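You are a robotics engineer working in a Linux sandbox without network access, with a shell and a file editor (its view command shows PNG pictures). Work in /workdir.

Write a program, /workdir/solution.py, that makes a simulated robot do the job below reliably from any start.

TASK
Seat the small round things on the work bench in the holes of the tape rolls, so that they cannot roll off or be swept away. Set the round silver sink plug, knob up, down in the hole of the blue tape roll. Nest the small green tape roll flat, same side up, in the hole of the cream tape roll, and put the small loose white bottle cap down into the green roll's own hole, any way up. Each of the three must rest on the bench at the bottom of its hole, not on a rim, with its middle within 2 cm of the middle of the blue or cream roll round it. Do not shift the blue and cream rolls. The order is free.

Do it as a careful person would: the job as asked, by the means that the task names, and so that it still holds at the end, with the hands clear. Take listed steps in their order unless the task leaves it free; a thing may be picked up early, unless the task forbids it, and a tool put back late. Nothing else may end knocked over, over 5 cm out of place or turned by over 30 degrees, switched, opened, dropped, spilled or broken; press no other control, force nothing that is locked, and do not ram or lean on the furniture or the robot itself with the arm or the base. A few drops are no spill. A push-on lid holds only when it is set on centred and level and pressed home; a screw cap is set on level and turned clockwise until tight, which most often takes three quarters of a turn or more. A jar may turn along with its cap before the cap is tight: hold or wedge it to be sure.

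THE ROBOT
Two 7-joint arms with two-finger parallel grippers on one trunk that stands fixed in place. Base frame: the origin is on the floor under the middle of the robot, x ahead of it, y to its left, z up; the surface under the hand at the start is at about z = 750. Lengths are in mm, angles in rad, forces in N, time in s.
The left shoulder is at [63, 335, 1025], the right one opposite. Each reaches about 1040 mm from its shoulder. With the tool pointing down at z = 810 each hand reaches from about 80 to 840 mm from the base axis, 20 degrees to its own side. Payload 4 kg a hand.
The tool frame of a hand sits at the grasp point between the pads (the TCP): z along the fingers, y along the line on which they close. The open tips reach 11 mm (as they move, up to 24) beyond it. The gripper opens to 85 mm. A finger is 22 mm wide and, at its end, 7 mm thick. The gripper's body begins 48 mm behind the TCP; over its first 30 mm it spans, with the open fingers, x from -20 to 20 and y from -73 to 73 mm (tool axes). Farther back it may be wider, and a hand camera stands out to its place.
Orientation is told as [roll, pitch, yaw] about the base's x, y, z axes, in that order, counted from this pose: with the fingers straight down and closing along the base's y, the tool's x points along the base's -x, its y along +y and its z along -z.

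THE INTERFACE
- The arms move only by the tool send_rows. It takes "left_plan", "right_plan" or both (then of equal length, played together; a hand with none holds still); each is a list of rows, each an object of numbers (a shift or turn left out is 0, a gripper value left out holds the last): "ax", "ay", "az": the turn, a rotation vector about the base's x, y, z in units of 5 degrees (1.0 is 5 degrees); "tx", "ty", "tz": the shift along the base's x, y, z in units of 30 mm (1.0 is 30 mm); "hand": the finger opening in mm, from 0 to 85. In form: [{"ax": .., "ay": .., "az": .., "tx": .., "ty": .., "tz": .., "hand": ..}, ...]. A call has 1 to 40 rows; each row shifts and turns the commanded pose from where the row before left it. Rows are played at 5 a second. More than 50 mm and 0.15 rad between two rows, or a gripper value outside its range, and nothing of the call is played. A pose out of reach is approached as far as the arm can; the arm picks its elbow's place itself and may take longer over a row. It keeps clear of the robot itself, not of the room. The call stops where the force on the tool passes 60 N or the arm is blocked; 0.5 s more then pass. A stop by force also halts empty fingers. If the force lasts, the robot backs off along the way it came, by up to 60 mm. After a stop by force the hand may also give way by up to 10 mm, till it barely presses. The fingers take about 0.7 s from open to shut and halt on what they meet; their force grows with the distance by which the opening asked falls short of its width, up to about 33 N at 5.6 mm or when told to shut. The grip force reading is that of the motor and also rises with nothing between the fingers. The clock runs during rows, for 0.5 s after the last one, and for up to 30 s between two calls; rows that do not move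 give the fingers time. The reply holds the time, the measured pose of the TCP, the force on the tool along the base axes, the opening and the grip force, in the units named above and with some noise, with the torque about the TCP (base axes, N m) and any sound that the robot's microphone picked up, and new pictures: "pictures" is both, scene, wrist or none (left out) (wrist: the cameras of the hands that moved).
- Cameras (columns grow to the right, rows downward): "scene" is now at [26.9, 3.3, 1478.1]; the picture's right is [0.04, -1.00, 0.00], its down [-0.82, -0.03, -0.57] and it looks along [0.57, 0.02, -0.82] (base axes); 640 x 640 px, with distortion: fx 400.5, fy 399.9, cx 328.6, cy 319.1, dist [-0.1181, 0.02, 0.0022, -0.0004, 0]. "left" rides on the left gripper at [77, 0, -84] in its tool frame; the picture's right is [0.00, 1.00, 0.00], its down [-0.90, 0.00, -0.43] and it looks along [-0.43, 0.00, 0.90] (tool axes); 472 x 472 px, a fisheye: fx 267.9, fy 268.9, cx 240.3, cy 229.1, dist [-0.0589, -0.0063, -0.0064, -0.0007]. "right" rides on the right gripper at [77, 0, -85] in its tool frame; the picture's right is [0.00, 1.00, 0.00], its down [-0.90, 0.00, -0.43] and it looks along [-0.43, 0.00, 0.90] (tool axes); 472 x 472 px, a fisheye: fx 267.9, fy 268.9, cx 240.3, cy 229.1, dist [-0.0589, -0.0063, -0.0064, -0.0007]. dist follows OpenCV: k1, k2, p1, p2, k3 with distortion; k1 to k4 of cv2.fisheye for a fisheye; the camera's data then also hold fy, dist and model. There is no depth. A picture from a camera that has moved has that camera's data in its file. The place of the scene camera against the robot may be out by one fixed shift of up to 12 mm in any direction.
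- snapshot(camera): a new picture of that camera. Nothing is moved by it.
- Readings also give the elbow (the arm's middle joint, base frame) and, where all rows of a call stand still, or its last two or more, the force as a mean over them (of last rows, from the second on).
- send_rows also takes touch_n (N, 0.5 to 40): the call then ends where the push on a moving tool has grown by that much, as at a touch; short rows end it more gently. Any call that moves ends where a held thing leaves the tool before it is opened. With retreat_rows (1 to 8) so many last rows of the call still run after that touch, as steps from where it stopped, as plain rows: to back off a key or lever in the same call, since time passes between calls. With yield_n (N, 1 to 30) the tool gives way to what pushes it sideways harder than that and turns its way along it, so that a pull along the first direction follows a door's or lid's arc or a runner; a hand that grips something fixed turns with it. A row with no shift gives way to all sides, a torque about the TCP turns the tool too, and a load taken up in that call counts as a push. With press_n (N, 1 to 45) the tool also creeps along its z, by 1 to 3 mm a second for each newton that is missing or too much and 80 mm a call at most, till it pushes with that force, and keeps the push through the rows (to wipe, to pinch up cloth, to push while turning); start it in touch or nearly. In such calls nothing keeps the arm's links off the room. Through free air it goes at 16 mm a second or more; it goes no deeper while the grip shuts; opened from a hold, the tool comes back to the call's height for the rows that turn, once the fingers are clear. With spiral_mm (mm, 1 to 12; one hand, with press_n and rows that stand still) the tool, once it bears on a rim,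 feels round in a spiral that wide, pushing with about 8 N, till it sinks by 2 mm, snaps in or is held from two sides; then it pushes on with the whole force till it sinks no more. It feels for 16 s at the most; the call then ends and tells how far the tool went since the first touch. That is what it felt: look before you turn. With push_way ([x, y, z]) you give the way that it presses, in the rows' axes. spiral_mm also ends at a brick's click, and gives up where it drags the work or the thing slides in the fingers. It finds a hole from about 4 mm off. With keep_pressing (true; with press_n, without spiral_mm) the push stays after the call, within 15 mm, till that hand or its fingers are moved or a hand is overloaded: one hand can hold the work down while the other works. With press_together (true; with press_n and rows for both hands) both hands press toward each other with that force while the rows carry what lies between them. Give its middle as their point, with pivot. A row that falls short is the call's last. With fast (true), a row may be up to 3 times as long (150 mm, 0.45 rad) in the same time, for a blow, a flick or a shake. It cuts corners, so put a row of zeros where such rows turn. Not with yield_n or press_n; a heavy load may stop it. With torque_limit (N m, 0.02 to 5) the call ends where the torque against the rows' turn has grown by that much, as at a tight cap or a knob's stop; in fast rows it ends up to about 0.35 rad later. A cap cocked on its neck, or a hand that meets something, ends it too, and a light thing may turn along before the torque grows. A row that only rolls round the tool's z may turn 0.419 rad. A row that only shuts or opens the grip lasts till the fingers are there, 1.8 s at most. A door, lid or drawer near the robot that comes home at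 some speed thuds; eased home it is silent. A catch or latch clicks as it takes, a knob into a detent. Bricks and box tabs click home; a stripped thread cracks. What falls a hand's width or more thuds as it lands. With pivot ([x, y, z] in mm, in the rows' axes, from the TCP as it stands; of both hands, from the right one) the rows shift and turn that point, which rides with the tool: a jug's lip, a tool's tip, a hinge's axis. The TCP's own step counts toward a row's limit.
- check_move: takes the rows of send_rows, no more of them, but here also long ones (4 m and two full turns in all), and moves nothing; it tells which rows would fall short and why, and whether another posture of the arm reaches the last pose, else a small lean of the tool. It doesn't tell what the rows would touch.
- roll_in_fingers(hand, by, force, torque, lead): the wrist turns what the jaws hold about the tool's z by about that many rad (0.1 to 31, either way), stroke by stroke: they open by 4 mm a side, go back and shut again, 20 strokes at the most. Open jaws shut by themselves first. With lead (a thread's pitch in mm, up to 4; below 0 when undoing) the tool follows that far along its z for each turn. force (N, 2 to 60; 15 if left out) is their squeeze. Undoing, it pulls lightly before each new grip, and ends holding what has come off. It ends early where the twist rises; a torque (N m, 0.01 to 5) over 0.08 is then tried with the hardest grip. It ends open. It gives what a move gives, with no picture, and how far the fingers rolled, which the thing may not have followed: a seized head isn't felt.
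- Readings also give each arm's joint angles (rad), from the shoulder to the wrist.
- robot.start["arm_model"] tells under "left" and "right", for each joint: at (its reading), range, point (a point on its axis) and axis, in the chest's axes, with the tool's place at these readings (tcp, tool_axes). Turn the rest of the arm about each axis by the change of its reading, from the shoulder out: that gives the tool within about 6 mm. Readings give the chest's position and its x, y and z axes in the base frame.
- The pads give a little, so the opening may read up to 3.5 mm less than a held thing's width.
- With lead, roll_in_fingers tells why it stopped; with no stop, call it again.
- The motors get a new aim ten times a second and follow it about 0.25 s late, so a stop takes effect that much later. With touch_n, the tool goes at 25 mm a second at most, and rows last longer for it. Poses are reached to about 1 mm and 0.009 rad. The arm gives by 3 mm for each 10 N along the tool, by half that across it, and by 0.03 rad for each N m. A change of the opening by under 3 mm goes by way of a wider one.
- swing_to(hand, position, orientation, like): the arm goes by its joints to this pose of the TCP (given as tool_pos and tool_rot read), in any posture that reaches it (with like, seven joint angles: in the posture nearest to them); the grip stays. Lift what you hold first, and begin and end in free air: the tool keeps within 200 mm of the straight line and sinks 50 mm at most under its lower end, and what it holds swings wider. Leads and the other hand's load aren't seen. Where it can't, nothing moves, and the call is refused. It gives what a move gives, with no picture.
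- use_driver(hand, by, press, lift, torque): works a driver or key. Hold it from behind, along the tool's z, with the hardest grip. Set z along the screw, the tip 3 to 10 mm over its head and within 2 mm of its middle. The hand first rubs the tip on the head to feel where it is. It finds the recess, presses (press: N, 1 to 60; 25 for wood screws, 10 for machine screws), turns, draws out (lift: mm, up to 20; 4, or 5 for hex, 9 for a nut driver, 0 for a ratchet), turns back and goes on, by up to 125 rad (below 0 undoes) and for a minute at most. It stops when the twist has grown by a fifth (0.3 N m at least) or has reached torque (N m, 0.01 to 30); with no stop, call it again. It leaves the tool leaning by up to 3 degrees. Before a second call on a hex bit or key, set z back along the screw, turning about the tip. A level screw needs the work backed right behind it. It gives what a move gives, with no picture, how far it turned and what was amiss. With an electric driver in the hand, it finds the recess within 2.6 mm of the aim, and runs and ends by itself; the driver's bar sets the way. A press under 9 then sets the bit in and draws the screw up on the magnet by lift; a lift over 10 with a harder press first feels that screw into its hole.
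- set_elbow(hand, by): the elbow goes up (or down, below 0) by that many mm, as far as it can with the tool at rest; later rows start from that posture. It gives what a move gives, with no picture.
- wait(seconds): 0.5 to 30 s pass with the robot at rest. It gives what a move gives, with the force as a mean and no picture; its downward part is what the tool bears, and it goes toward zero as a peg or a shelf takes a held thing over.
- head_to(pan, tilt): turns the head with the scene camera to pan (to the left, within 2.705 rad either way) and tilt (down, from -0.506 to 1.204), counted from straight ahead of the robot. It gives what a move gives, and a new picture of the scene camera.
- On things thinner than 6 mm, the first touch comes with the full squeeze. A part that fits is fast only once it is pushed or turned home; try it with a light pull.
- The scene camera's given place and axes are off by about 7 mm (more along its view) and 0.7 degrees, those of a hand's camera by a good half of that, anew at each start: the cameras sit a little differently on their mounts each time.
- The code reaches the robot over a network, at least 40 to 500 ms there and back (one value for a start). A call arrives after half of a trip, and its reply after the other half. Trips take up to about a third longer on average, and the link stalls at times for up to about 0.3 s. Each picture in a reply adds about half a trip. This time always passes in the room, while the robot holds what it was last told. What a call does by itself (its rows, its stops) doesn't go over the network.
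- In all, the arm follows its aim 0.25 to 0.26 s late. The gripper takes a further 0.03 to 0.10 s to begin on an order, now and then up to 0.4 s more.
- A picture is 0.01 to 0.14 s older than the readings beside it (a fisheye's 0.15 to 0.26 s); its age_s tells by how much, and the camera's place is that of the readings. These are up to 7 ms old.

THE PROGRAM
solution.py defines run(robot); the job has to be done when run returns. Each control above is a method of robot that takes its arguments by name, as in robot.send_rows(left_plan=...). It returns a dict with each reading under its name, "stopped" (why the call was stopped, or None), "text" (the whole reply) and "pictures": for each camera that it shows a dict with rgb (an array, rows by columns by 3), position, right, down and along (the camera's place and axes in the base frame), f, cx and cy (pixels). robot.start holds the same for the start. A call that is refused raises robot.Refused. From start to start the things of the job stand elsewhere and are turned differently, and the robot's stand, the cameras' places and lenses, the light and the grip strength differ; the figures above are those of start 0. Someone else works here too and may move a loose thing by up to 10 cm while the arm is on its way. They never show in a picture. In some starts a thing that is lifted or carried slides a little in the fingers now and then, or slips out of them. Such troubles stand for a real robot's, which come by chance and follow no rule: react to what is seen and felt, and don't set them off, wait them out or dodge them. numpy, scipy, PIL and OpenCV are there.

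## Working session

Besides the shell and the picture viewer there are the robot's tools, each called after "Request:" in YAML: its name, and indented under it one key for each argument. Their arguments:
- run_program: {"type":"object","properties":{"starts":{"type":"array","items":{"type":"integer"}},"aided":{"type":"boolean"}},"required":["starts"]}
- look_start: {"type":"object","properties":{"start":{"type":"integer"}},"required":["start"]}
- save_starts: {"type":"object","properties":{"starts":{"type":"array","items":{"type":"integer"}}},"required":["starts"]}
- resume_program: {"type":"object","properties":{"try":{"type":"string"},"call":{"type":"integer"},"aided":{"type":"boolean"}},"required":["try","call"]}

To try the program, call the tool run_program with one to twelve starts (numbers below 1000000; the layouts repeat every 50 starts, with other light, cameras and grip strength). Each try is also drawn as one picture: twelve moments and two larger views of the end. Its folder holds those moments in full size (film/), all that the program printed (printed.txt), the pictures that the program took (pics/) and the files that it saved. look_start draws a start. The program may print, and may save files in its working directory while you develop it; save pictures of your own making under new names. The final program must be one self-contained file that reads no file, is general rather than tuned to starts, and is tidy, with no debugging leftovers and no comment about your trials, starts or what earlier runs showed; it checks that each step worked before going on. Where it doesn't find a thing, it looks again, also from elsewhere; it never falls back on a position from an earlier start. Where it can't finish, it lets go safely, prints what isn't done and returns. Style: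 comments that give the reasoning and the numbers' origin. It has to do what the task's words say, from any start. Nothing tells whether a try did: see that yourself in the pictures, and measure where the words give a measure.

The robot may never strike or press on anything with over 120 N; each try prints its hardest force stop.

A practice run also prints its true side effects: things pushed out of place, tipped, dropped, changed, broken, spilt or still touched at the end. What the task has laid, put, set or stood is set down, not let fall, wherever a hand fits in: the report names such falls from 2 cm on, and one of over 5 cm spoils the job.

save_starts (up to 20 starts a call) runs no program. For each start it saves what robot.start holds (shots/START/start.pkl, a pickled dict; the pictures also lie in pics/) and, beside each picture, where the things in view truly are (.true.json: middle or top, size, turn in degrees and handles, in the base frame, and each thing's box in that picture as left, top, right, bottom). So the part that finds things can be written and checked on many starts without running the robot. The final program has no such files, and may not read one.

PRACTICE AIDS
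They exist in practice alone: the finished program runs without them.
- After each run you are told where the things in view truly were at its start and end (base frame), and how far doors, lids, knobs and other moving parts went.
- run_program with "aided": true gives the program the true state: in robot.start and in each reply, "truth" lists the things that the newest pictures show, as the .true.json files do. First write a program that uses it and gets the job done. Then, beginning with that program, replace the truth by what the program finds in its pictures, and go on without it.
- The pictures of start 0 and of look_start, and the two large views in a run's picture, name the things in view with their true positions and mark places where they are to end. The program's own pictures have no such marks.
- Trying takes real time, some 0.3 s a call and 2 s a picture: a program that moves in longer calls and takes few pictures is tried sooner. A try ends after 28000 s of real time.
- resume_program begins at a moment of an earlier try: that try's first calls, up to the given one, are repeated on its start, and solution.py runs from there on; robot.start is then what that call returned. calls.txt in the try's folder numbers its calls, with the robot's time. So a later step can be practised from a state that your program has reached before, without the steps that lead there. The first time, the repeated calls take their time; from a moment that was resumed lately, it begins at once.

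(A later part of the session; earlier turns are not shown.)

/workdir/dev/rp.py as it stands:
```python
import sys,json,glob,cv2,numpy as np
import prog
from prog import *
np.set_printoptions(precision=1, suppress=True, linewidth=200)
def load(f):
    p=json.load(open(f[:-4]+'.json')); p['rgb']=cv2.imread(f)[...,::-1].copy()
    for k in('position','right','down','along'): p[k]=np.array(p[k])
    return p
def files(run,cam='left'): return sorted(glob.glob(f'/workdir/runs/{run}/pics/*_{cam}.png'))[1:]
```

```bash
cd /workdir; sed -n 520,990p solution.py
```

```text
# How each thing is held: its width between the pads, the opening before the grip, the height of
# the tips over its foot, the lowest that the tips may go over its hole, and the most tilt wanted.
# The plug is held by its knob and goes right down. No finger fits into the 7 and 3 mm gaps round
# the other two, so they are held by their top 9 mm and let go with the tips 1 mm over the rim,
# by when they are well inside their holes.
Grip = namedtuple("Grip", "width opening tips floor most_tilt")
GRIPS = {
    "plug": Grip(20.5, 45.0, 12.0, 0.0, np.radians(45)),
    "green": Grip(61.5, OPEN, 10.0, 26.0, np.radians(30)),
    "cap": Grip(27.5, 55.0, 9.0, 20.0, np.radians(30)),
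}
Plan = namedtuple("Plan", "hand turn tilt direct")
WORK_AREA = (np.array([250.0, -600.0]), np.array([1150.0, 1000.0]))  # what the arms can reach ahead
CLOSE_LOOK, WIDE_LOOK = 60.0, 160.0  # heights of the tips; the wide look shows 300 mm all round
# Heights of a carried thing's foot: so low over bare bench that a slip is harmless, and over the
# rolls (25 mm) with room to spare for a thing that sags in the fingers.
CARRY_LOW, CARRY_HIGH = 15.0, 41.0
ATTEMPTS = 14


class Job:
    def __init__(self, robot):
        self.robot = robot
        self.arms = {hand: Arm(robot, hand) for hand in SHOULDER}
        self.arm = None  # the arm that is out over the bench; the other is parked
        self.places = {}  # where each thing was last seen
        self.measured = set()  # the things whose place is from a hand camera, not the head's
        self.view = None  # the last look
        self.in_view = set()  # the things in it
        self.lying = {}  # the angle of the axis of a thing that the last look showed on its side
        self.bare = None  # the bench from the head, and each spot's distance from its edge or clutter
        self.held = None  # the name of the thing in the fingers
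        self.offset = None  # its foot in the tool's frame
        self.handled = set()  # the things that have been in the fingers
        self.blocked = []  # spots and headings at which the fingers met something on their way down
        self.rolls_missed = 0  # how often a hole was gone when a thing arrived over it

    # Finding things

    def head_view(self, aside=0.0):
        """The head starts out turned toward the work, and the work area lies more to the left."""
        self.use(None)
        pan = 0.5 * self.robot.start["head pan, tilt"][0] + 0.1 + aside
        return View(self.robot.head_to(pan=pan, tilt=0.9)["pictures"]["scene"])

    def survey(self):
        """First places of all things, good to 40 mm, and the map of the bare bench."""
        view = self.head_view()
        top = TopView(view, *WORK_AREA, 0.0, 4.0)
        bare = ndimage.gaussian_filter(top.share["bench"] * top.seen, 1.0) > 0.5
        for name, shape in SHAPES.items():
            spots = [xy for xy in candidates(view, name, *WORK_AREA) if self.gap(xy, name) > 0]
            if spots:
                self.places[name] = standing(spots[0])
                # The things of the job move, so they are wiped from the map, with what they hide.
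                behind = (spots[0] - view.position[:2]) * shape.height / (view.position[2] - BENCH)
                bare |= top.distance(spots[0] + behind / 2) < shape.radius + 25.0
        distance = ndimage.distance_transform_edt(np.pad(bare[1:-1, 1:-1], 1)) * top.cell
        # Shadows on the floor have the bench's colour too; the bench is the largest such patch.
        patches = ndimage.label(distance > 30.0)[0]
        bench = patches == np.bincount(patches[patches > 0], minlength=1).argmax()
        self.bare = top, np.where(bench, distance, np.minimum(distance, 30.0))

    def gap(self, xy, *but):
        """The distance from the spots xy to the nearest thing of the job."""
        return np.min([np.linalg.norm(xy - place[:2], axis=-1) - SHAPES[name].radius
                       for name, place in self.places.items() if name not in but]
                      + [np.full(xy.shape[:-1], np.inf)], axis=0)

    def room(self, xy, *but):
        """Like gap, with the clutter and the bench's edges counted too."""
        top, distance = self.bare
        # The map's border is never bare, so spots beyond it may take the border's value.
        cells = np.clip(np.round((xy - top.low) / top.cell), 0, np.subtract(distance.shape, 1)).astype(int)
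        return np.minimum(self.gap(xy, *but), distance[cells[..., 0], cells[..., 1]])

    def bare_spots(self, xy):
        """Spots 8 mm apart: those with room round them first, and of these the nearest to xy."""
        spots = self.bare[0].xy[::2, ::2].reshape(-1, 2)
        return spots[np.lexsort((np.linalg.norm(spots - xy, axis=1), self.room(spots) < 25.0))]

    def use(self, hand):
        """Parks the other arm, and has this one's camera measured before it is first trusted."""
        for arm in self.arms.values():
            if arm.hand != hand:
                arm.park()
        self.arm = self.arms.get(hand)
        if self.arm and self.arm.mount is None:
            self.calibrate(hand)

    def calibrate(self, hand):
        """The camera sits several mm off its given place, more than the holes have to spare."""
        rolls = ("blue", "cream")
        known = sorted(((roll, self.places[roll][:2]) for roll in rolls if roll in self.places),
                       key=lambda lead: np.linalg.norm(lead[1] - SHOULDER[hand][:2]))
        for roll, xy in chain(known, ((roll, xy) for roll in rolls for xy in self.sightings(roll, [hand]))):
            self.arm = self.arms[hand]
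            fit = self.views_agree(roll, xy)
            if fit:
                self.arm.mount, self.places[roll] = fit.mount, fit.place
                self.measured.add(roll)
                return
        raise Hopeless("neither big roll is to be seen")

    def views_agree(self, roll, xy):
        """Views of a roll from different sides and heights agree only for the camera's true mount."""
        pictures, guesses = [], []
        for height, turn in ((WIDE_LOOK, 0.0), (CLOSE_LOOK, -1.1), (40.0, 0.0), (CLOSE_LOOK, 1.1)):
            view = View(self.arm.look_at(xy, height, turn), bare=self.bare_spots(xy))
            pictures.append(view.picture)
            # A camera 18 mm off along its view puts the outer edge 8 mm out: hence the first window.
            fits = [(fit_thing(pictures, np.zeros(6), roll, [*guesses, standing(spot)], ON_BENCH,
                               (8.0, 5.0, 2.5, 1.2), calibrate=True), spot)
                    for spot in candidates(view, roll, xy - 200.0, xy + 200.0)]
            fit, xy = max(fits, key=lambda pair: pair[0].support, default=(None, None))
            if not fit or fit.support < 0.55:
                return None
            guesses.append(standing(xy))
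        return fit

    def sightings(self, name, hands):
        """Spots in reach where the head, turned three ways, finds the thing's colours."""
        for aside in (0.0, 0.5, -0.5):
            for xy in candidates(self.head_view(aside), name, *WORK_AREA)[:3]:
                # No hand goes over a spot amid clutter, where anything may stand up high.
                by_bare_bench = self.room(xy + 80.0 * unit(np.arange(8) * np.pi / 4), *SHAPES).max() > 40.0
                if by_bare_bench and any(reachable(hand, xy).any() for hand in hands):
                    yield xy

    def leads(self, name):
        """Where to look for the thing and from how high: its last place, then all that the head finds."""
        if name in self.measured:
            yield self.places[name][:2], CLOSE_LOOK
        if name in self.places:
            yield self.places[name][:2], WIDE_LOOK
        for xy in self.sightings(name, self.arms):
            yield xy, WIDE_LOOK

    def look(self, subject, xy, height):
        """Looks at the spot for the subject, and notes all other things that show."""
        nearest = min(self.arms, key=lambda hand: np.linalg.norm(xy - SHOULDER[hand][:2]))
        self.use(self.arm.hand if self.arm and reachable(self.arm.hand, xy).any() else nearest)
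        self.view = View(self.arm.look_at(xy, height), self.arm.mount, self.bare_spots(xy))
        self.in_view, self.lying = set(), {}
        for name in SHAPES:
            # In its hole a thing lacks the surroundings that it is told by, so the hole is tried too.
            known = [self.places[other][:2] for other in (name, HOSTS.get(name)) if other in self.places]
            place = recognise(self.view, name, xy, known)
            if place is not None:
                self.in_view.add(name)
                # A glimpse from the side is out by up to 4 % of its distance, far more than a look from above.
                doubt = max(4.0, 0.04 * np.linalg.norm(place[:2] - xy))
                if name == subject or name not in self.measured or np.linalg.norm(place - self.places[name]) > doubt:
                    self.places[name] = place
                self.measured.add(name)
        if "cap" in self.handled - self.in_view:  # a slip may have toppled it
            found = cap_on_its_side(self.view, xy, self.places["cream"])
            if found:
                self.in_view.add("cap")
                self.places["cap"], self.lying["cap"] = standing(found[0]), found[1]

    def find(self, name):
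        """Ends with the thing measured from close above."""
        for xy, height in self.leads(name):
            self.look(name, xy, height)
            if name in self.in_view and (height > CLOSE_LOOK or np.linalg.norm(self.places[name][:2] - xy) > 30.0):
                self.look(name, self.places[name][:2], CLOSE_LOOK)
            if name in self.in_view:
                return
        raise Hopeless(f"the {LABELS[name]} is not to be seen")

    # Planning

    def serving_tilts(self, host, most):
        """For each hand, the tilts up to most at which it reaches the hole."""
        tilts = {hand: reachable(hand, self.places[host]) for hand in self.arms}
        by_either = TILTS[tilts["left"] | tilts["right"]]
        if not by_either.size:
            raise Hopeless(f"the {LABELS[host]} is out of reach")
        most = max(most, by_either[:5].max())  # a far hole needs more, but takes the least that will do
        return {hand: allowed & (TILTS <= most) for hand, allowed in tilts.items()}

    def plan(self, name, host):
        """The arm, turn and tilt of the grip, and whether that grip serves over the hole as well."""
        xy, grip = self.places[name][:2], GRIPS[name]
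        # The outline (ahead, aside) that the tilted 22 by 7 mm fingers sweep below the rims as they close.
        fingers = np.array([(ahead, side * aside) for ahead in (-12.0, 2.0, 16.0) for side in (-1, 1)
                            for aside in (grip.width / 2, grip.opening / 2 + 8.0)])
        options = []
        for hand, serving in self.serving_tilts(host, grip.most_tilt).items():
            if name not in self.handled and self.room(xy + 60.0 * unit(azimuth(hand, xy)), *SHAPES) < 60.0:
                serving &= TILTS > np.radians(18)  # clutter is close behind: the camera may stand out 45 mm at most
            turns = np.radians(np.arange(-90, 91, 15))
            if name in self.lying:  # a cap on its side is held across its axis; it fits its hole that way too
                turns = [np.arctan(np.tan(self.lying[name] - azimuth(hand, xy)))]
            for turn in turns:
                swept = xy + fingers @ unit(azimuth(hand, xy) + turn + np.array([0.0, np.pi / 2]))
                cramped = max(0.0, 5.0 - self.gap(swept, name).min())
                cramped += sum(10.0 * np.cos(azimuth(hand, xy) + turn - heading) ** 2
                               for spot, heading in self.blocked if np.linalg.norm(spot - xy) < 20.0)
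                fetch = reachable(hand, xy, turn) & reachable(hand, xy)
                direct = fetch & serving
                for tilts in (direct, fetch):
                    if tilts.any():
                        plan = Plan(hand, turn, nearest_tilt(tilts), tilts is direct)
                        # In degrees of tilt: room for the fingers comes first, then saving a
                        # second grip, then saving a change of arms.
                        cost = (np.degrees(abs(plan.tilt - USUAL_TILT) + 0.3 * abs(turn)) + 20.0 * cramped
                                + 60.0 * (not plan.direct) + 12.0 * self.arms[hand].parked)
                        options.append((cost, plan))
        if not options:
            raise Hopeless(f"the {LABELS[name]} is out of reach")
        return min(options)[1]

    def spots_in_reach(self, tilt):
        """A grid of spots that the working arm can carry a thing to at this tilt."""
        spots = self.bare[0].xy[::5, ::5].reshape(-1, 2)
        return spots[reachable(self.arm.hand, spots)[:, abs(TILTS - tilt).argmin()]]

    def stopover(self, name, host, tilt):
        """A free spot to fetch a far thing to, from where one grip takes it into its hole."""
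        spots, goal = self.spots_in_reach(tilt), self.places[host][:2]
        onward = np.max([(reachable(hand, spots) & serving).sum(1)
                         for hand, serving in self.serving_tilts(host, USUAL_TILT).items()], axis=0)
        way = np.linalg.norm(spots - self.places[name][:2], axis=1) + np.linalg.norm(spots - goal, axis=1)
        # A choice of five tilts for the next grip leaves a margin for where the thing comes to stand.
        merit = np.minimum(self.room(spots, name), 100.0) - 0.15 * way + 100.0 * (onward >= min(5, onward.max()))
        return spots[merit.argmax()]

    def route(self, name, goal, tilt):
        """Spots along a way with one bend that keeps off other things, clutter and the bench's edges."""
        start = self.places[name][:2]
        bends = np.vstack([(start + goal) / 2, self.spots_in_reach(tilt)])
        legs = [np.linspace(start, bends, 25, axis=1), np.linspace(bends, goal, 25, axis=1)]
        at_goal = [other for other, place in self.places.items() if np.linalg.norm(place[:2] - goal) < 20.0]
        cost = 0.0
        for leg in legs:
            crowding = np.maximum(SHAPES[name].radius + 60.0 - self.room(leg, name, *at_goal), 0.0) / 20.0
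            cost += np.linalg.norm(leg[:, -1] - leg[:, 0], axis=1) * (1.0 + crowding**2).mean(1)
        return np.vstack([leg[cost.argmin()] for leg in legs])

    # Handling

    def foot(self):
        return self.arm.position + self.arm.axes @ self.offset

    def holding_at(self, xy, height):
        """The pose that has the held thing's foot that high over the spot."""
        heading, tilt = azimuth(self.arm.hand, xy), self.arm.aim.tilt
        return Pose(standing(xy, height) - tool_axes(heading, tilt) @ self.offset, heading, tilt)

    def tip_height(self):
        at_bench = tips_at(np.zeros(2), 0.0, 0.0, self.arm.aim.tilt, self.arm.opening)
        return self.arm.position[2] - at_bench.position[2]

    def pick(self, name, plan):
        arm, grip = self.arm, GRIPS[name]
        # A roll that is only fetched is gripped over its whole height.
        tips = 3.0 if name == "green" and not plan.direct else grip.tips
        heading = azimuth(arm.hand, self.places[name]) + plan.turn
        arm.travel(raised(tips_at(self.places[name], tips, heading, plan.tilt, grip.width), 35.0),
                   opening=grip.opening, picture=True)
        if name not in self.lying:
            fit = fit_thing([arm.picture], arm.mount, name, self.places[name], ON_BENCH)
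            if fit.support < 0.5:
                raise Setback("it is no longer where it was seen")
            self.places[name] = fit.place
        pose = tips_at(self.places[name], tips, heading, plan.tilt, grip.width)
        if arm.move(pose, step=5.0, gently=True):
            self.blocked.append((self.places[name][:2], heading))
            raise Setback("the fingers met something on their way down")
        arm.correct(pose.position)
        # 8 mm short of the width gives the full force, and no snap that would flip a slipping thing.
        arm.grip(grip.width - 8.0)
        self.handled.add(name)
        # The fingers centre the thing between them.
        self.held, self.offset = name, (self.places[name] - arm.position) @ arm.axes * [1.0, 0.0, 1.0]
        if not self.grips_right():
            raise Setback("the fingers did not close on it")

    def grips_right(self):
        return abs(self.arm.opening - GRIPS[self.held].width) < 3.5

    def sits_right(self):
        """Measures the held thing in the last picture: has it slid no more than can be made up for?"""
        arm, expected = self.arm, self.foot()
        if not self.grips_right():
            raise Setback("it slipped out of the fingers")
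        # The cap is too small to show its height by its size, and in the hand's shadow it may not
        # show at all; but however it hangs, it clears the rims, and the touch guards its way in.
        is_cap = self.held == "cap"
        freedom = between_pads(arm.aim.heading)[: 2 if is_cap else 3]
        fit = fit_thing([arm.picture], arm.mount, self.held, expected, freedom)
        if fit.support < 0.4:  # the fingers and their shadow hide up to half of the outline
            return is_cap
        # Nothing slides upward, and believing so would take it over the rims too low.
        slide = np.minimum(fit.place - expected, [np.inf, np.inf, 0.0])
        self.offset = self.offset + slide @ arm.axes
        return np.linalg.norm(slide) < 5.0

    def carry(self, way):
        """Takes the held thing along the way, low until it must pass over something.

        Returns the spot where it left the low level, which is free to put the thing back on.
        """
        free = self.gap(way, self.held) > SHAPES[self.held].radius + 25.0
        end = len(way) - 1 if free.all() else max(free.argmin() - 1, 0)
        bend = len(way) // 2
        low, high = ([bend, end], []) if end > bend else ([end], [bend])
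        self.arm.move(raised(self.arm.aim, CARRY_LOW), *(self.holding_at(way[i], CARRY_LOW) for i in low),
                      step=25.0, picture=True)
        if end < len(way) - 1:
            if not self.sits_right():
                raise Setback("it has slid in the fingers")
            self.arm.move(*(self.holding_at(way[i], CARRY_HIGH) for i in [end, *high, -1]), step=25.0, picture=True)
        return way[end]

    def seat(self, host, origin, refuge):
        """Lowers the held thing into the hole under it, or else takes it back to free bench."""
        arm, grip = self.arm, GRIPS[self.held]
        fit = fit_thing([arm.picture], arm.mount, host, self.places[host], ON_BENCH)
        if fit.support < 0.2:  # the held thing hides up to 60 % of the roll's edges
            # Once, someone may have moved it. If it happens again, the hand may be what moves it.
            self.rolls_missed += 1
            self.take_back(origin, (Hopeless if self.rolls_missed > 1 else Setback)("the roll has moved"))
        if not self.sits_right():
            self.take_back(refuge, Setback("it has slid in the fingers"))
        over_rim = self.holding_at(fit.place[:2], SHAPES[host].height + 6.0)
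        if arm.move(over_rim, step=5.0, gently=True):
            self.take_back(refuge, Setback("it met something over the hole"))
        arm.correct(over_rim.position)
        # Down to the bench, and 3 mm more to be sure of the touch, or till the tips near the rim.
        depth = min(self.foot()[2] - BENCH + 3.0, self.tip_height() - grip.floor)
        bottom = arm.position[2] - depth
        if arm.move(raised(arm.aim, -depth), step=4.0, gently=True) and arm.position[2] > bottom + 7.0:
            self.take_back(refuge, Setback("it came down on the rim"))
        self.release()

    def take_back(self, xy, why):
        self.arm.move(raised(self.arm.aim, BENCH + CARRY_HIGH + 5.0 - self.foot()[2]),
                      self.holding_at(xy, CARRY_HIGH + 5.0), step=25.0)
        raise why

    def release(self):
        self.places[self.held] = standing(self.foot())
        self.arm.grip(GRIPS[self.held].width + 12.0)
        self.held = None

    def clear_hand(self):
        """Sets down whatever the hand holds, where it is, and lifts the fingers clear."""
        if self.held:
            if self.arm.opening > GRIPS[self.held].width - 6.0:
                self.arm.move(raised(self.arm.aim, BENCH - 2.0 - self.foot()[2]), step=4.0, gently=True)
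            self.release()
        if self.arm and self.tip_height() < CLOSE_LOOK - 10.0:
            self.arm.move(raised(self.arm.aim, CLOSE_LOOK - self.tip_height()), step=15.0)

    def nudge(self, name, host, middle):
        """Pushes a thing that a slip has left on a rim into its hole, or else off the roll."""
        radius, hole = SHAPES[name].radius, self.places[host][:2]
        out = np.linalg.norm(middle - hole)
        way = (middle - hole) / out
        # Farther out it may lean on the roll's outside, and pushing it in would shift the roll. Of a
        # cap on the cream rim only the overhang shows, so that seems to be farther out than it is.
        if out < (64.5 if name == "cap" else 45.0):
            way, end = -way, hole + (SHAPES[host].hole + radius) / 2 * way
        else:
            end = hole + 100.0 * way  # far enough to catch the plug's knob if the tips ride over its edge
        start = middle - (radius + 12.0) * way  # clear of it even if its middle is misjudged
        # The shut tips are 22 by 14 mm; one of their flat sides is turned to face the way.
        arm = self.arm
        quarters, turn = np.divmod(np.arctan2(way[1], way[0]) - azimuth(arm.hand, middle) + np.pi / 4, np.pi / 2)
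        turn -= np.pi / 4
        tilts = reachable(arm.hand, np.array([start, end]), turn).all(0)
        if not tilts.any():
            raise Hopeless(f"the {LABELS[name]} lies askew out of reach")
        start, end = (tips_at(xy - (7.0 if quarters % 2 else 11.0) * way, RIM + 2.0, azimuth(arm.hand, middle) + turn,
                              nearest_tilt(tilts, 0.0), 0.0) for xy in (start, end))
        arm.move(raised(start, CLOSE_LOOK - RIM), opening=0.0)
        if arm.move(start, step=5.0, gently=True):
            raise Setback("the fingers met something on their way down")
        arm.correct(start.position)
        arm.move(end, step=4.0, gently=True)

    # The steps

    def is_inside(self, name, host, xy):
        """Its outline is inside the hole, which puts it within 11 mm of the big roll's middle."""
        return np.linalg.norm(xy - self.places[host][:2]) < SHAPES[host].hole - SHAPES[name].radius + 2.0

    def askew(self, name, host):
        """Looks down the hole. Returns the thing's middle if it is on or in the roll but not flat."""
        self.find(host)
        if name in self.in_view or name not in self.handled:
            return None
        return perched(self.view, name, self.places[BIG_ROLL[name]])

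    def attempt(self, name, host):
        """Returns True if the thing is seen to be seated; else it has one go at that."""
        if self.bare is None:
            self.survey()
        if name not in self.handled and name in self.places and host in self.places:
            self.use(self.plan(name, host).hand)
        middle = self.askew(name, host)
        if middle is not None:
            # With their middles that far in, plug and cap cannot stay up on a rim; the green roll can.
            if name != "green" and self.is_inside(name, host, middle):
                return True
            again = self.askew(name, host)
            if again is None or np.linalg.norm(again - middle) > 6.0:
                raise Setback("it is not at rest")
            self.nudge(name, host, again)
            return False
        if name not in self.in_view or not self.is_inside(name, host, self.places[name][:2]):
            self.find(name)
        if self.is_inside(name, host, self.places[name][:2]):
            return True
        plan = self.plan(name, host)
        self.use(plan.hand)
        goal = self.places[host][:2] if plan.direct else self.stopover(name, host, plan.tilt)
        self.pick(name, plan)
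        origin = self.places[name][:2]
        refuge = self.carry(self.route(name, goal, plan.tilt))
        if plan.direct:
            self.seat(host, origin, refuge)
        return False

    def step(self, name, host):
        """Returns None once the thing is seen seated, else why it is not."""
        why = None
        for _ in range(ATTEMPTS):
            try:
                self.clear_hand()
                if self.attempt(name, host):
                    return None
                why = "it was not seen to be seated"
            except (Setback, self.robot.Refused) as setback:
                why = str(setback)
                print(f"{LABELS[name]}: {why}; looking again")
            except Hopeless as reason:
                return str(reason)
        return why

    def withdraw(self):
        """Lets go and takes both hands away from the bench."""
        for _ in range(3):
            try:
                self.clear_hand()
                return self.use(None)
            except (Setback, self.robot.Refused) as setback:
                print(f"The hands are not clear yet: {setback}")


def run(robot):
    job = Job(robot)
    undone = {}
    try:
        # The second round checks that the earlier steps have held through the later ones.
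        for name, host in 2 * list(HOSTS.items()):
            if not undone.get(name):
                undone[name] = f"the {LABELS[host]} is not seated" if undone.get(host) else job.step(name, host)
    finally:
        job.withdraw()
    for name, host in HOSTS.items():
        if undone[name]:
            print(f"Not done: the {LABELS[name]} into the {LABELS[host]}, because {undone[name]}.")
    if not any(undone.values()):
        print("Done: the plug, the green roll and the cap are seen seated.")
```

Request:
run_program:
  starts: [200,201,202,203,204,205,206,207,208,209,210,211]
  aided: false

```text
start 200: the program ran to its end; ended at 181 s after 75 calls; force stops 0; side effects: none; picture: runs/031_start200/film.png
truly, at the start (base frame, mm): plug middle [894.0, 302.0, 763.0], turned 92.0 degrees; work bench top [1063.0, 32.0, 750.0], turned -135.0 degrees; insulating tape middle [983.0, 99.0, 759.0], turned 41.0 degrees; yellow oil bottle cap middle [785.0, -21.0, 759.0], turned -135.0 degrees; masking tape middle [567.0, -124.0, 762.0], turned -135.0 degrees; masking tape middle [640.0, 108.0, 762.0], turned -135.0 degrees; grey buffing cloth middle [752.0, -404.0, 759.0]; yellow polishing cloth middle [871.0, -259.0, 754.0]; orange applicator sponge middle [898.0, -179.0, 762.0]
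truly, at the end (base frame, mm): plug middle [568.0, -124.0, 763.0], turned 52.0 degrees; work bench top [1063.0, 32.0, 750.0], turned -135.0 degrees; insulating tape middle [640.0, 111.0, 759.0], turned 39.0 degrees; yellow oil bottle cap middle [640.0, 112.0, 759.0], turned -130.0 degrees; matt black helmet middle [384.0, -705.0, 764.0], turned -45.0 degrees; yellow glue pack middle [840.0, -476.0, 881.0], turned -133.0 degrees; white glaze bottle cap middle [851.0, -558.0, 883.0], turned -135.0 degrees
truly, parts that move: grey helmet visor turns from 0 (shut) to 75 (open) degrees: -0 at the start, -0 to -0 on the way, -0 at the end; white helmet visor turns from 0 (shut) to 75 (open) degrees: -0 at the start, -0 to -0 on the way, -0 at the end; black and yellow helmet visor turns from 0 (shut) to 75 (open) degrees: -0 at the start, -0 to -0 on the way, -0 at the end
green roll: stopped in row 8 (left hand): the held thing left the tool; the commanded pose is now the measured one; looking again
Done: the plug, the green roll and the cap are seen seated.

start 201: the program ran to its end; ended at 143 s after 57 calls; force stops 0; side effects: none; picture: runs/031_start201/film.png
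truly, at the start (base frame, mm): plug middle [824.0, 317.0, 763.0], turned 129.0 degrees; work bench top [1027.0, 67.0, 750.0], turned -135.0 degrees; insulating tape middle [747.0, 118.0, 759.0], turned 155.0 degrees; yellow oil bottle cap middle [750.0, 14.0, 759.0], turned -135.0 degrees; masking tape middle [431.0, -67.0, 762.0], turned -135.0 degrees; masking tape middle [575.0, -29.0, 762.0], turned -135.0 degrees; grey buffing cloth middle [717.0, -368.0, 759.0]; yellow glue pack middle [805.0, -441.0, 881.0], turned -133.0 degrees; yellow polishing cloth middle [836.0, -223.0, 754.0]; orange applicator sponge middle [863.0, -144.0, 762.0]
truly, at the end (base frame, mm): plug middle [428.0, -66.0, 763.0], turned 89.0 degrees; work bench top [1027.0, 67.0, 750.0], turned -135.0 degrees; insulating tape middle [575.0, -30.0, 759.0], turned 139.0 degrees; yellow oil bottle cap middle [574.0, -26.0, 759.0], turned -146.0 degrees; matt black helmet middle [349.0, -670.0, 764.0], turned -45.0 degrees; white glaze bottle cap middle [816.0, -523.0, 883.0], turned -135.0 degrees; yellow glue pack middle [805.0, -441.0, 881.0], turned -133.0 degrees; yellow oil bottle middle [789.0, -496.0, 821.0], turned -135.0 degrees; matt black helmet visor middle [278.0, -740.0, 734.0], turned to -0.0 degrees (shut 0.0, open 75.0); grey buffing cloth middle [717.0, -368.0, 759.0]; brown compound tub lid middle [839.0, -467.0, 860.0], turned -135.0 degrees
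truly, parts that move: matt black helmet visor turns from 0 (shut) to 75 (open) degrees: -0 at the start, -0 to -0 on the way, -0 at the end; black and yellow helmet visor turns from 0 (shut) to 75 (open) degrees: -0 at the start, -0 to -0 on the way, -0 at the end; grey helmet visor turns from 0 (shut) to 75 (open) degrees: -0 at the start, -0 to -0 on the way, -0 at the end; white helmet visor turns from 0 (shut) to 75 (open) degrees: -0 at the start, -0 to -0 on the way, -0 at the end
Done: the plug, the green roll and the cap are seen seated.

start 202: the program ran to its end; ended at 186 s after 80 calls; force stops 0; side effects: none; picture: runs/031_start202/film.png
truly, at the start (base frame, mm): plug middle [924.0, 196.0, 763.0], turned -17.0 degrees; work bench top [1063.0, 32.0, 750.0], turned -135.0 degrees; insulating tape middle [772.0, 112.0, 759.0], turned -64.0 degrees; yellow oil bottle cap middle [785.0, -21.0, 759.0], turned -135.0 degrees; masking tape middle [595.0, -191.0, 762.0], turned -135.0 degrees; masking tape middle [501.0, -95.0, 762.0], turned -135.0 degrees; grey buffing cloth middle [752.0, -404.0, 759.0]; yellow glue pack middle [840.0, -476.0, 881.0], turned -133.0 degrees; yellow polishing cloth middle [871.0, -259.0, 754.0]
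truly, at the end (base frame, mm): plug middle [595.0, -190.0, 763.0], turned -45.0 degrees; work bench top [1063.0, 32.0, 750.0], turned -135.0 degrees; insulating tape middle [499.0, -94.0, 759.0], turned -89.0 degrees; yellow oil bottle cap middle [500.0, -93.0, 759.0], turned -153.0 degrees; matt black helmet middle [384.0, -705.0, 764.0], turned -45.0 degrees; yellow glue pack middle [840.0, -476.0, 881.0], turned -133.0 degrees; white glaze bottle cap middle [851.0, -558.0, 883.0], turned -135.0 degrees
truly, parts that move: black and yellow helmet visor turns from 0 (shut) to 75 (open) degrees: -0 at the start, -0 to -0 on the way, -0 at the end; grey helmet visor turns from 0 (shut) to 75 (open) degrees: -0 at the start, -0 to -0 on the way, -0 at the end; white helmet visor turns from 0 (shut) to 75 (open) degrees: -0 at the start, -0 to -0 on the way, -0 at the end
plug: stopped in row 10 (left hand): the held thing left the tool; the commanded pose is now the measured one; looking again
plug: stopped in row 12 (left hand): the held thing left the tool; the commanded pose is now the measured one; looking again
Done: the plug, the green roll and the cap are seen seated.

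start 203: the program ran to its end; ended at 173 s after 68 calls; force stops 0; side effects: none; picture: runs/031_start203/film.png
truly, at the start (base frame, mm): plug middle [712.0, 718.0, 763.0], turned 58.0 degrees; work bench top [779.0, 674.0, 750.0], turned -90.0 degrees; insulating tape middle [489.0, 601.0, 759.0], turned -49.0 degrees; yellow oil bottle cap middle [620.0, 440.0, 759.0], turned -90.0 degrees; masking tape middle [569.0, 154.0, 762.0], turned -90.0 degrees; masking tape middle [464.0, 343.0, 762.0], turned -90.0 degrees
truly, at the end (base frame, mm): plug middle [463.0, 343.0, 763.0], turned 29.0 degrees; work bench top [779.0, 674.0, 750.0], turned -90.0 degrees; insulating tape middle [568.0, 154.0, 759.0], turned -96.0 degrees; yellow oil bottle cap middle [565.0, 152.0, 759.0], turned -118.0 degrees
truly, parts that move: grey helmet visor turns from 0 (shut) to 75 (open) degrees: -0 at the start, -0 to -0 on the way, -0 at the end; white helmet visor turns from 0 (shut) to 75 (open) degrees: -0 at the start, -0 to -0 on the way, -0 at the end; red helmet visor turns from 0 (shut) to 75 (open) degrees: 39.6 at the start, 39.6 to 39.6 on the way, 39.6 at the end; black and yellow helmet visor turns from 0 (shut) to 75 (open) degrees: -0 at the start, -0 to -0 on the way, -0 at the end
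green roll: stopped in row 9 (left hand): the held thing left the tool; the commanded pose is now the measured one; looking again
Done: the plug, the green roll and the cap are seen seated.

start 204: the program ran to its end; ended at 148 s after 55 calls; force stops 0; side effects: none; picture: runs/031_start204/film.png
truly, at the start (base frame, mm): plug middle [793.0, 207.0, 763.0], turned -153.0 degrees; work bench top [992.0, 32.0, 750.0], turned -135.0 degrees; insulating tape middle [885.0, 262.0, 759.0], turned 152.0 degrees; yellow oil bottle cap middle [714.0, -21.0, 759.0], turned -135.0 degrees; masking tape middle [444.0, 33.0, 762.0], turned -135.0 degrees; masking tape middle [573.0, -147.0, 762.0], turned -135.0 degrees
truly, at the end (base frame, mm): plug middle [573.0, -147.0, 763.0], turned 174.0 degrees; work bench top [992.0, 32.0, 750.0], turned -135.0 degrees; insulating tape middle [442.0, 26.0, 759.0], turned 121.0 degrees; yellow oil bottle cap middle [444.0, 25.0, 759.0], turned -146.0 degrees; matt black helmet middle [313.0, -705.0, 764.0], turned -45.0 degrees; yellow glue pack middle [770.0, -476.0, 881.0], turned -133.0 degrees; white glaze bottle cap middle [780.0, -558.0, 883.0], turned -135.0 degrees; yellow oil bottle middle [754.0, -531.0, 821.0], turned -135.0 degrees; grey buffing cloth middle [682.0, -404.0, 759.0]; brown compound tub lid middle [803.0, -502.0, 860.0], turned -135.0 degrees; white glaze bottle middle [781.0, -557.0, 821.0], turned -135.0 degrees; paper towel middle [843.0, -513.0, 865.0]
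truly, parts that move: grey helmet visor turns from 0 (shut) to 75 (open) degrees: -0 at the start, -0 to -0 on the way, -0 at the end; white helmet visor turns from 0 (shut) to 75 (open) degrees: -0 at the start, -0 to -0 on the way, -0 at the end
Done: the plug, the green roll and the cap are seen seated.

start 205: the program ran to its end; ended at 188 s after 69 calls; force stops 0; side effects: none; picture: runs/031_start205/film.png
truly, at the start (base frame, mm): plug middle [960.0, 114.0, 763.0], turned -55.0 degrees; work bench top [1063.0, 32.0, 750.0], turned -135.0 degrees; insulating tape middle [735.0, 91.0, 759.0], turned -151.0 degrees; yellow oil bottle cap middle [785.0, -21.0, 759.0], turned -135.0 degrees; masking tape middle [668.0, -234.0, 762.0], turned -135.0 degrees; masking tape middle [491.0, -86.0, 762.0], turned -135.0 degrees; grey buffing cloth middle [752.0, -404.0, 759.0]; yellow glue pack middle [840.0, -476.0, 881.0], turned -133.0 degrees; yellow polishing cloth middle [871.0, -259.0, 754.0]; yellow oil bottle middle [824.0, -531.0, 821.0], turned -135.0 degrees; brown compound tub lid middle [874.0, -502.0, 860.0], turned -135.0 degrees; white glaze bottle cap middle [851.0, -558.0, 883.0], turned -135.0 degrees; orange applicator sponge middle [898.0, -180.0, 762.0]
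truly, at the end (base frame, mm): plug middle [669.0, -234.0, 763.0], turned -83.0 degrees; work bench top [1063.0, 32.0, 750.0], turned -135.0 degrees; insulating tape middle [495.0, -82.0, 759.0], turned -177.0 degrees; yellow oil bottle cap middle [498.0, -81.0, 759.0], turned -152.0 degrees; matt black helmet middle [384.0, -705.0, 764.0], turned -45.0 degrees; yellow glue pack middle [840.0, -476.0, 881.0], turned -133.0 degrees; white glaze bottle cap middle [851.0, -558.0, 883.0], turned -135.0 degrees
truly, parts that move: black and yellow helmet visor turns from 0 (shut) to 75 (open) degrees: -0 at the start, -0 to -0 on the way, -0 at the end; grey helmet visor turns from 0 (shut) to 75 (open) degrees: -0 at the start, -0 to -0 on the way, -0 at the end; white helmet visor turns from 0 (shut) to 75 (open) degrees: -0 at the start, -0 to -0 on the way, -0 at the end
Done: the plug, the green roll and the cap are seen seated.

start 206: the program ran to its end; ended at 216 s after 98 calls; force stops 0; side effects: none; picture: runs/031_start206/film.png
truly, at the start (base frame, mm): plug middle [842.0, 1.0, 763.0], turned 45.0 degrees; work bench top [1063.0, -39.0, 750.0], turned -135.0 degrees; insulating tape middle [684.0, 142.0, 759.0], turned -22.0 degrees; yellow oil bottle cap middle [785.0, -92.0, 759.0], turned -135.0 degrees; masking tape middle [486.0, -66.0, 762.0], turned -135.0 degrees; masking tape middle [681.0, -300.0, 762.0], turned -135.0 degrees; grey buffing cloth middle [752.0, -474.0, 759.0]
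truly, at the end (base frame, mm): plug middle [682.0, -300.0, 763.0], turned 39.0 degrees; work bench top [1063.0, -39.0, 750.0], turned -135.0 degrees; insulating tape middle [485.0, -67.0, 759.0], turned -24.0 degrees; yellow oil bottle cap middle [485.0, -70.0, 759.0], turned -122.0 degrees; matt black helmet middle [384.0, -776.0, 764.0], turned -45.0 degrees; yellow glue pack middle [840.0, -547.0, 881.0], turned -133.0 degrees; grey buffing cloth middle [752.0, -474.0, 759.0]
truly, parts that move: white helmet visor turns from 0 (shut) to 75 (open) degrees: -0 at the start, -0 to -0 on the way, -0 at the end; grey helmet visor turns from 0 (shut) to 75 (open) degrees: -0 at the start, -0 to -0 on the way, -0 at the end
plug: stopped in row 8 (right hand): the held thing left the tool; the commanded pose is now the measured one; looking again
plug: stopped in row 8 (right hand): the held thing left the tool; the commanded pose is now the measured one; looking again
plug: stopped in row 7 (right hand): the held thing left the tool; the commanded pose is now the measured one; looking again
green roll: stopped in row 12 (right hand): the held thing left the tool; the commanded pose is now the measured one; looking again
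Done: the plug, the green roll and the cap are seen seated.

start 207: the program ran to its end; ended at 154 s after 57 calls; force stops 0; side effects: none; picture: runs/031_start207/film.png
truly, at the start (base frame, mm): plug middle [885.0, 305.0, 763.0], turned 68.0 degrees; work bench top [1063.0, 32.0, 750.0], turned -135.0 degrees; insulating tape middle [740.0, 85.0, 759.0], turned 60.0 degrees; yellow oil bottle cap middle [785.0, -21.0, 759.0], turned -135.0 degrees; masking tape middle [605.0, -237.0, 762.0], turned -135.0 degrees; masking tape middle [523.0, -25.0, 762.0], turned -135.0 degrees; grey buffing cloth middle [752.0, -404.0, 759.0]; yellow glue pack middle [840.0, -476.0, 881.0], turned -133.0 degrees; yellow polishing cloth middle [871.0, -259.0, 754.0]
truly, at the end (base frame, mm): plug middle [606.0, -237.0, 763.0], turned 24.0 degrees; work bench top [1063.0, 32.0, 750.0], turned -135.0 degrees; insulating tape middle [528.0, -23.0, 759.0], turned 43.0 degrees; yellow oil bottle cap middle [526.0, -24.0, 759.0], turned -147.0 degrees; matt black helmet middle [384.0, -705.0, 764.0], turned -45.0 degrees; yellow glue pack middle [840.0, -476.0, 881.0], turned -133.0 degrees; white glaze bottle cap middle [851.0, -558.0, 883.0], turned -135.0 degrees
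truly, parts that move: black and yellow helmet visor turns from 0 (shut) to 75 (open) degrees: -0 at the start, -0 to -0 on the way, -0 at the end; grey helmet visor turns from 0 (shut) to 75 (open) degrees: -0 at the start, -0 to -0 on the way, -0 at the end; white helmet visor turns from 0 (shut) to 75 (open) degrees: -0 at the start, -0 to -0 on the way, -0 at the end
Done: the plug, the green roll and the cap are seen seated.

start 208: the program ran to its end; ended at 146 s after 54 calls; force stops 0; side effects: none; picture: runs/031_start208/film.png
truly, at the start (base frame, mm): plug middle [768.0, 178.0, 763.0], turned -122.0 degrees; work bench top [1027.0, 67.0, 750.0], turned -135.0 degrees; insulating tape middle [737.0, 277.0, 759.0], turned 51.0 degrees; yellow oil bottle cap middle [750.0, 14.0, 759.0], turned -135.0 degrees; masking tape middle [595.0, -190.0, 762.0], turned -135.0 degrees; masking tape middle [605.0, 37.0, 762.0], turned -135.0 degrees; grey buffing cloth middle [717.0, -368.0, 759.0]; yellow polishing cloth middle [836.0, -223.0, 754.0]; orange applicator sponge middle [863.0, -144.0, 762.0]; yellow glue pack middle [805.0, -441.0, 881.0], turned -133.0 degrees; paper cup middle [910.0, -100.0, 778.0], turned -135.0 degrees
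truly, at the end (base frame, mm): plug middle [595.0, -190.0, 763.0], turned -154.0 degrees; work bench top [1027.0, 67.0, 750.0], turned -135.0 degrees; insulating tape middle [603.0, 36.0, 759.0], turned 27.0 degrees; yellow oil bottle cap middle [603.0, 37.0, 759.0], turned -139.0 degrees; matt black helmet middle [349.0, -670.0, 764.0], turned -45.0 degrees; white glaze bottle cap middle [816.0, -523.0, 883.0], turned -135.0 degrees; yellow glue pack middle [805.0, -441.0, 881.0], turned -133.0 degrees; yellow oil bottle middle [789.0, -496.0, 821.0], turned -135.0 degrees; grey buffing cloth middle [717.0, -368.0, 759.0]; matt black helmet visor middle [278.0, -740.0, 734.0], turned to -0.0 degrees (shut 0.0, open 75.0); brown compound tub lid middle [839.0, -467.0, 860.0], turned -135.0 degrees
truly, parts that move: matt black helmet visor turns from 0 (shut) to 75 (open) degrees: -0 at the start, -0 to -0 on the way, -0 at the end; grey helmet visor turns from 0 (shut) to 75 (open) degrees: -0 at the start, -0 to -0 on the way, -0 at the end; white helmet visor turns from 0 (shut) to 75 (open) degrees: -0 at the start, -0 to -0 on the way, -0 at the end
Done: the plug, the green roll and the cap are seen seated.

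start 209: the program ran to its end; ended at 168 s after 75 calls; force stops 0; side effects: none; picture: runs/031_start209/film.png
truly, at the start (base frame, mm): plug middle [734.0, 149.0, 763.0], turned 98.0 degrees; work bench top [992.0, 32.0, 750.0], turned -135.0 degrees; insulating tape middle [600.0, 172.0, 759.0], turned 8.0 degrees; yellow oil bottle cap middle [714.0, -21.0, 759.0], turned -135.0 degrees; masking tape middle [417.0, -76.0, 762.0], turned -135.0 degrees; grey buffing cloth middle [682.0, -404.0, 759.0]; masking tape middle [508.0, 74.0, 762.0], turned -135.0 degrees; yellow polishing cloth middle [801.0, -259.0, 754.0]; yellow glue pack middle [770.0, -476.0, 881.0], turned -133.0 degrees; orange applicator sponge middle [827.0, -179.0, 762.0]; paper cup middle [875.0, -135.0, 778.0], turned -135.0 degrees; brown compound tub lid middle [803.0, -502.0, 860.0], turned -135.0 degrees; yellow oil bottle middle [754.0, -531.0, 821.0], turned -135.0 degrees; cork sanding block middle [819.0, -437.0, 772.0], turned -132.0 degrees
truly, at the end (base frame, mm): plug middle [417.0, -75.0, 763.0], turned 58.0 degrees; work bench top [992.0, 32.0, 750.0], turned -135.0 degrees; insulating tape middle [507.0, 71.0, 759.0], turned 0.0 degrees; yellow oil bottle cap middle [508.0, 70.0, 759.0], turned -135.0 degrees; matt black helmet middle [313.0, -705.0, 764.0], turned -45.0 degrees; yellow glue pack middle [770.0, -476.0, 881.0], turned -133.0 degrees; white glaze bottle cap middle [780.0, -558.0, 883.0], turned -135.0 degrees; yellow oil bottle middle [754.0, -531.0, 821.0], turned -135.0 degrees; grey buffing cloth middle [682.0, -404.0, 759.0]; brown compound tub lid middle [803.0, -502.0, 860.0], turned -135.0 degrees; white glaze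 bottle middle [781.0, -557.0, 821.0], turned -135.0 degrees; paper towel middle [843.0, -513.0, 865.0]
truly, parts that move: grey helmet visor turns from 0 (shut) to 75 (open) degrees: -0 at the start, -0 to -0 on the way, -0 at the end; white helmet visor turns from 0 (shut) to 75 (open) degrees: -0 at the start, -0 to -0 on the way, -0 at the end; black and yellow helmet visor turns from 0 (shut) to 75 (open) degrees: -0 at the start, -0 to -0 on the way, -0 at the end
plug: stopped in row 15 (left hand): the held thing left the tool; the commanded pose is now the measured one; looking again
plug: stopped in row 11 (left hand): the held thing left the tool; the commanded pose is now the measured one; looking again
Done: the plug, the green roll and the cap are seen seated.

start 210: the program ran to its end; ended at 166 s after 66 calls; force stops 0; side effects: none; picture: runs/031_start210/film.png
truly, at the start (base frame, mm): plug middle [923.0, 152.0, 763.0], turned 27.0 degrees; work bench top [1063.0, 32.0, 750.0], turned -135.0 degrees; insulating tape middle [841.0, 386.0, 759.0], turned 48.0 degrees; yellow oil bottle cap middle [785.0, -21.0, 759.0], turned -135.0 degrees; masking tape middle [622.0, -141.0, 762.0], turned -135.0 degrees; masking tape middle [779.0, 198.0, 762.0], turned -135.0 degrees
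truly, at the end (base frame, mm): plug middle [623.0, -142.0, 763.0], turned -4.0 degrees; work bench top [1063.0, 32.0, 750.0], turned -135.0 degrees; insulating tape middle [777.0, 194.0, 759.0], turned 24.0 degrees; yellow oil bottle cap middle [776.0, 194.0, 759.0], turned -114.0 degrees; matt black helmet middle [384.0, -705.0, 764.0], turned -45.0 degrees; yellow glue pack middle [840.0, -476.0, 881.0], turned -133.0 degrees; white glaze bottle cap middle [851.0, -558.0, 883.0], turned -135.0 degrees
truly, parts that move: white helmet visor turns from 0 (shut) to 75 (open) degrees: -0 at the start, -0 to -0 on the way, -0 at the end; black and yellow helmet visor turns from 0 (shut) to 75 (open) degrees: -0 at the start, -0 to -0 on the way, -0 at the end; grey helmet visor turns from 0 (shut) to 75 (open) degrees: -0 at the start, -0 to -0 on the way, -0 at the end
green roll: it slipped out of the fingers; looking again
Done: the plug, the green roll and the cap are seen seated.

start 211: the program ran to its end; ended at 228 s after 95 calls; force stops 0; side effects: none; picture: runs/031_start211/film.png
truly, at the start (base frame, mm): plug middle [991.0, -15.0, 763.0], turned -154.0 degrees; work bench top [1027.0, -3.0, 750.0], turned -135.0 degrees; insulating tape middle [898.0, 211.0, 759.0], turned 94.0 degrees; yellow oil bottle cap middle [750.0, -56.0, 759.0], turned -135.0 degrees; masking tape middle [602.0, -249.0, 762.0], turned -135.0 degrees; grey buffing cloth middle [717.0, -439.0, 759.0]; yellow glue pack middle [805.0, -511.0, 881.0], turned -133.0 degrees; masking tape middle [669.0, 132.0, 762.0], turned -135.0 degrees; yellow polishing cloth middle [836.0, -294.0, 754.0]; orange applicator sponge middle [863.0, -215.0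, 762.0]; brown compound tub lid middle [839.0, -538.0, 860.0], turned -135.0 degrees; yellow oil bottle middle [789.0, -566.0, 821.0], turned -135.0 degrees; cork sanding block middle [855.0, -472.0, 772.0], turned -132.0 degrees; white glaze bottle cap middle [816.0, -594.0, 883.0], turned -135.0 degrees; brown compound tub middle [839.0, -537.0, 808.0], turned -135.0 degrees; paper cup middle [910.0, -170.0, 778.0], turned -135.0 degrees
truly, at the end (base frame, mm): plug middle [602.0, -249.0, 763.0], turned 171.0 degrees; work bench top [1027.0, -3.0, 750.0], turned -135.0 degrees; insulating tape middle [669.0, 129.0, 759.0], turned 86.0 degrees; yellow oil bottle cap middle [672.0, 128.0, 759.0], turned -119.0 degrees; matt black helmet middle [349.0, -740.0, 764.0], turned -45.0 degrees; yellow glue pack middle [805.0, -511.0, 881.0], turned -133.0 degrees; white glaze bottle cap middle [816.0, -594.0, 883.0], turned -135.0 degrees; grey buffing cloth middle [717.0, -439.0, 759.0]; yellow oil bottle middle [789.0, -566.0, 821.0], turned -135.0 degrees; masking tape middle [602.0, -249.0, 762.0], turned -135.0 degrees; brown compound tub lid middle [839.0, -538.0, 860.0], turned -135.0 degrees
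truly, parts that move: white helmet visor turns from 0 (shut) to 75 (open) degrees: -0 at the start, -0 to -0 on the way, -0 at the end; black and yellow helmet visor turns from 0 (shut) to 75 (open) degrees: -0 at the start, -0 to -0 on the way, -0 at the end; grey helmet visor turns from 0 (shut) to 75 (open) degrees: -0 at the start, -0 to -0 on the way, -0 at the end
plug: it is no longer where it was seen; looking again
plug: stopped in row 8 (left hand): the held thing left the tool; the commanded pose is now the measured one; looking again
plug: stopped in row 6 (left hand): the held thing left the tool; the commanded pose is now the measured one; looking again
Done: the plug, the green roll and the cap are seen seated.
```

```bash
cd /workdir/dev; time python3 chk.py '030_*' '031_*'
```

```text
Traceback (most recent call last):
  File "/workdir/dev/chk.py", line 38, in <module>
    q=recognise(p,m,n,pl[:2],kn); s+=f" {n} "+('NONE' if q is None else f"{np.linalg.norm(q-pl):.1f}")
TypeError: recognise() takes 4 positional arguments but 5 were given

real	0m2.255s
user	0m2.329s
sys	0m0.052s
```

```bash
cd /workdir/dev; cat rp.py; sed -i 's/q=recognise(p,m,n,pl\[:2\],kn)/q=recognise(View(p,m),n,pl[:2],kn)/' chk.py; time python3 chk.py '030_*' '031_*'
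```

```text
import sys,json,glob,cv2,numpy as np
import prog
from prog import *
np.set_printoptions(precision=1, suppress=True, linewidth=200)
def load(f):
    p=json.load(open(f[:-4]+'.json')); p['rgb']=cv2.imread(f)[...,::-1].copy()
    for k in('position','right','down','along'): p[k]=np.array(p[k])
    return p
def files(run,cam='left'): return sorted(glob.glob(f'/workdir/runs/{run}/pics/*_{cam}.png'))[1:]
030_start153 blue [464.4 342.6] shift 0.2 (108_left) plug 0.3 | cream [569.4 153.5] shift 0.1 (110_left) green 4.0 cap 4.3
030_start167 blue [608.4 200.9] shift 0.4 (085_left) plug 1.1 | cream [429.6 567.9] shift 0.6 (088_left) green 6.2 cap 5.5
030_start168 blue [ 725.4 -191.7] shift 0.2 (067_left) plug 0.8 | cream [ 518.1 -112. ] shift 0.3 (070_left) green 4.7 cap 3.9
030_start182 blue [ 600.7 -359.4] shift 1.1 (091_left) plug 1.0 | cream [ 716.5 -232.1] shift 0.4 (094_left) green 2.3 cap 2.9
030_start186 blue [436.3 267.8] shift 0.3 (098_left) plug 0.9 | cream [556.7 393.7] shift 0.2 (100_left) green 1.2 cap 3.9
030_start188 blue [660.5 387.4] shift 0.3 (075_left) plug 1.4 | cream [342.2 499.1] shift 0.3 (078_left) green 4.9 cap 4.4
031_start200 blue [ 566.7 -125.1] shift 0.3 (095_left) plug 0.9 | cream [639.9 107.8] shift 0.2 (097_left) green 2.8 cap 3.6
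031_start201 blue [430.2 -67.2] shift 0.4 (072_left) plug 2.7 | cream [574.7 -28.8] shift 0.2 (075_left) green 0.9 cap 2.5
031_start202 blue [ 595.7 -190.8] shift 0.3 (100_left) plug 1.0 | cream [500.8 -94.7] shift 0.2 (103_left) green 1.5 cap 1.5
031_start203 blue [464.4 343.4] shift 0.2 (087_left) plug 1.1 | cream [569.4 154.4] shift 0.2 (090_left) green 1.3 cap 4.5
031_start204 blue [ 573.5 -146.7] shift 0.2 (070_left) plug 0.6 | cream [444.4  32.5] shift 0.5 (073_left) green 6.1 cap 7.1
031_start205 blue [ 668.6 -234.1] shift 0.1 (089_left) plug 1.1 | cream [491.9 -85.7] shift 0.2 (091_left) green 4.6 cap 7.9
031_start206 blue [ 680.8 -301.2] shift 0.3 (122_right) plug 0.7 | cream [485.5 -66.7] shift 0.1 (124_right) green 1.4 cap 4.3
031_start207 blue [ 604.9 -237.4] shift 0.3 (074_left) plug 0.6 | cream [523.  -25.5] shift 0.2 (077_left) green 5.4 cap 3.5
031_start208 blue [ 594.3 -190.5] shift 0.4 (070_left) plug 0.5 | cream [605.   37.1] shift 0.2 (073_left) green 2.8 cap 1.9
031_start209 blue [416.5 -75.3] shift 0.1 (094_left) plug 0.7 | cream [508.5  74.5] shift 0.3 (097_left) green 3.1 cap 4.2
031_start210 blue [ 622.6 -141.4] shift 0.3 (083_left) plug 0.6 | cream [779.5 198.1] shift 0.1 (086_left) green 3.8 cap 5.0
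031_start211 blue [ 601.9 -249.2] shift 0.8 (118_left) plug 0.8 | cream [668.7 131.7] shift 0.2 (121_left) green 2.5 cap 4.6
real	0m33.875s
user	0m33.661s
sys	0m0.144s
```

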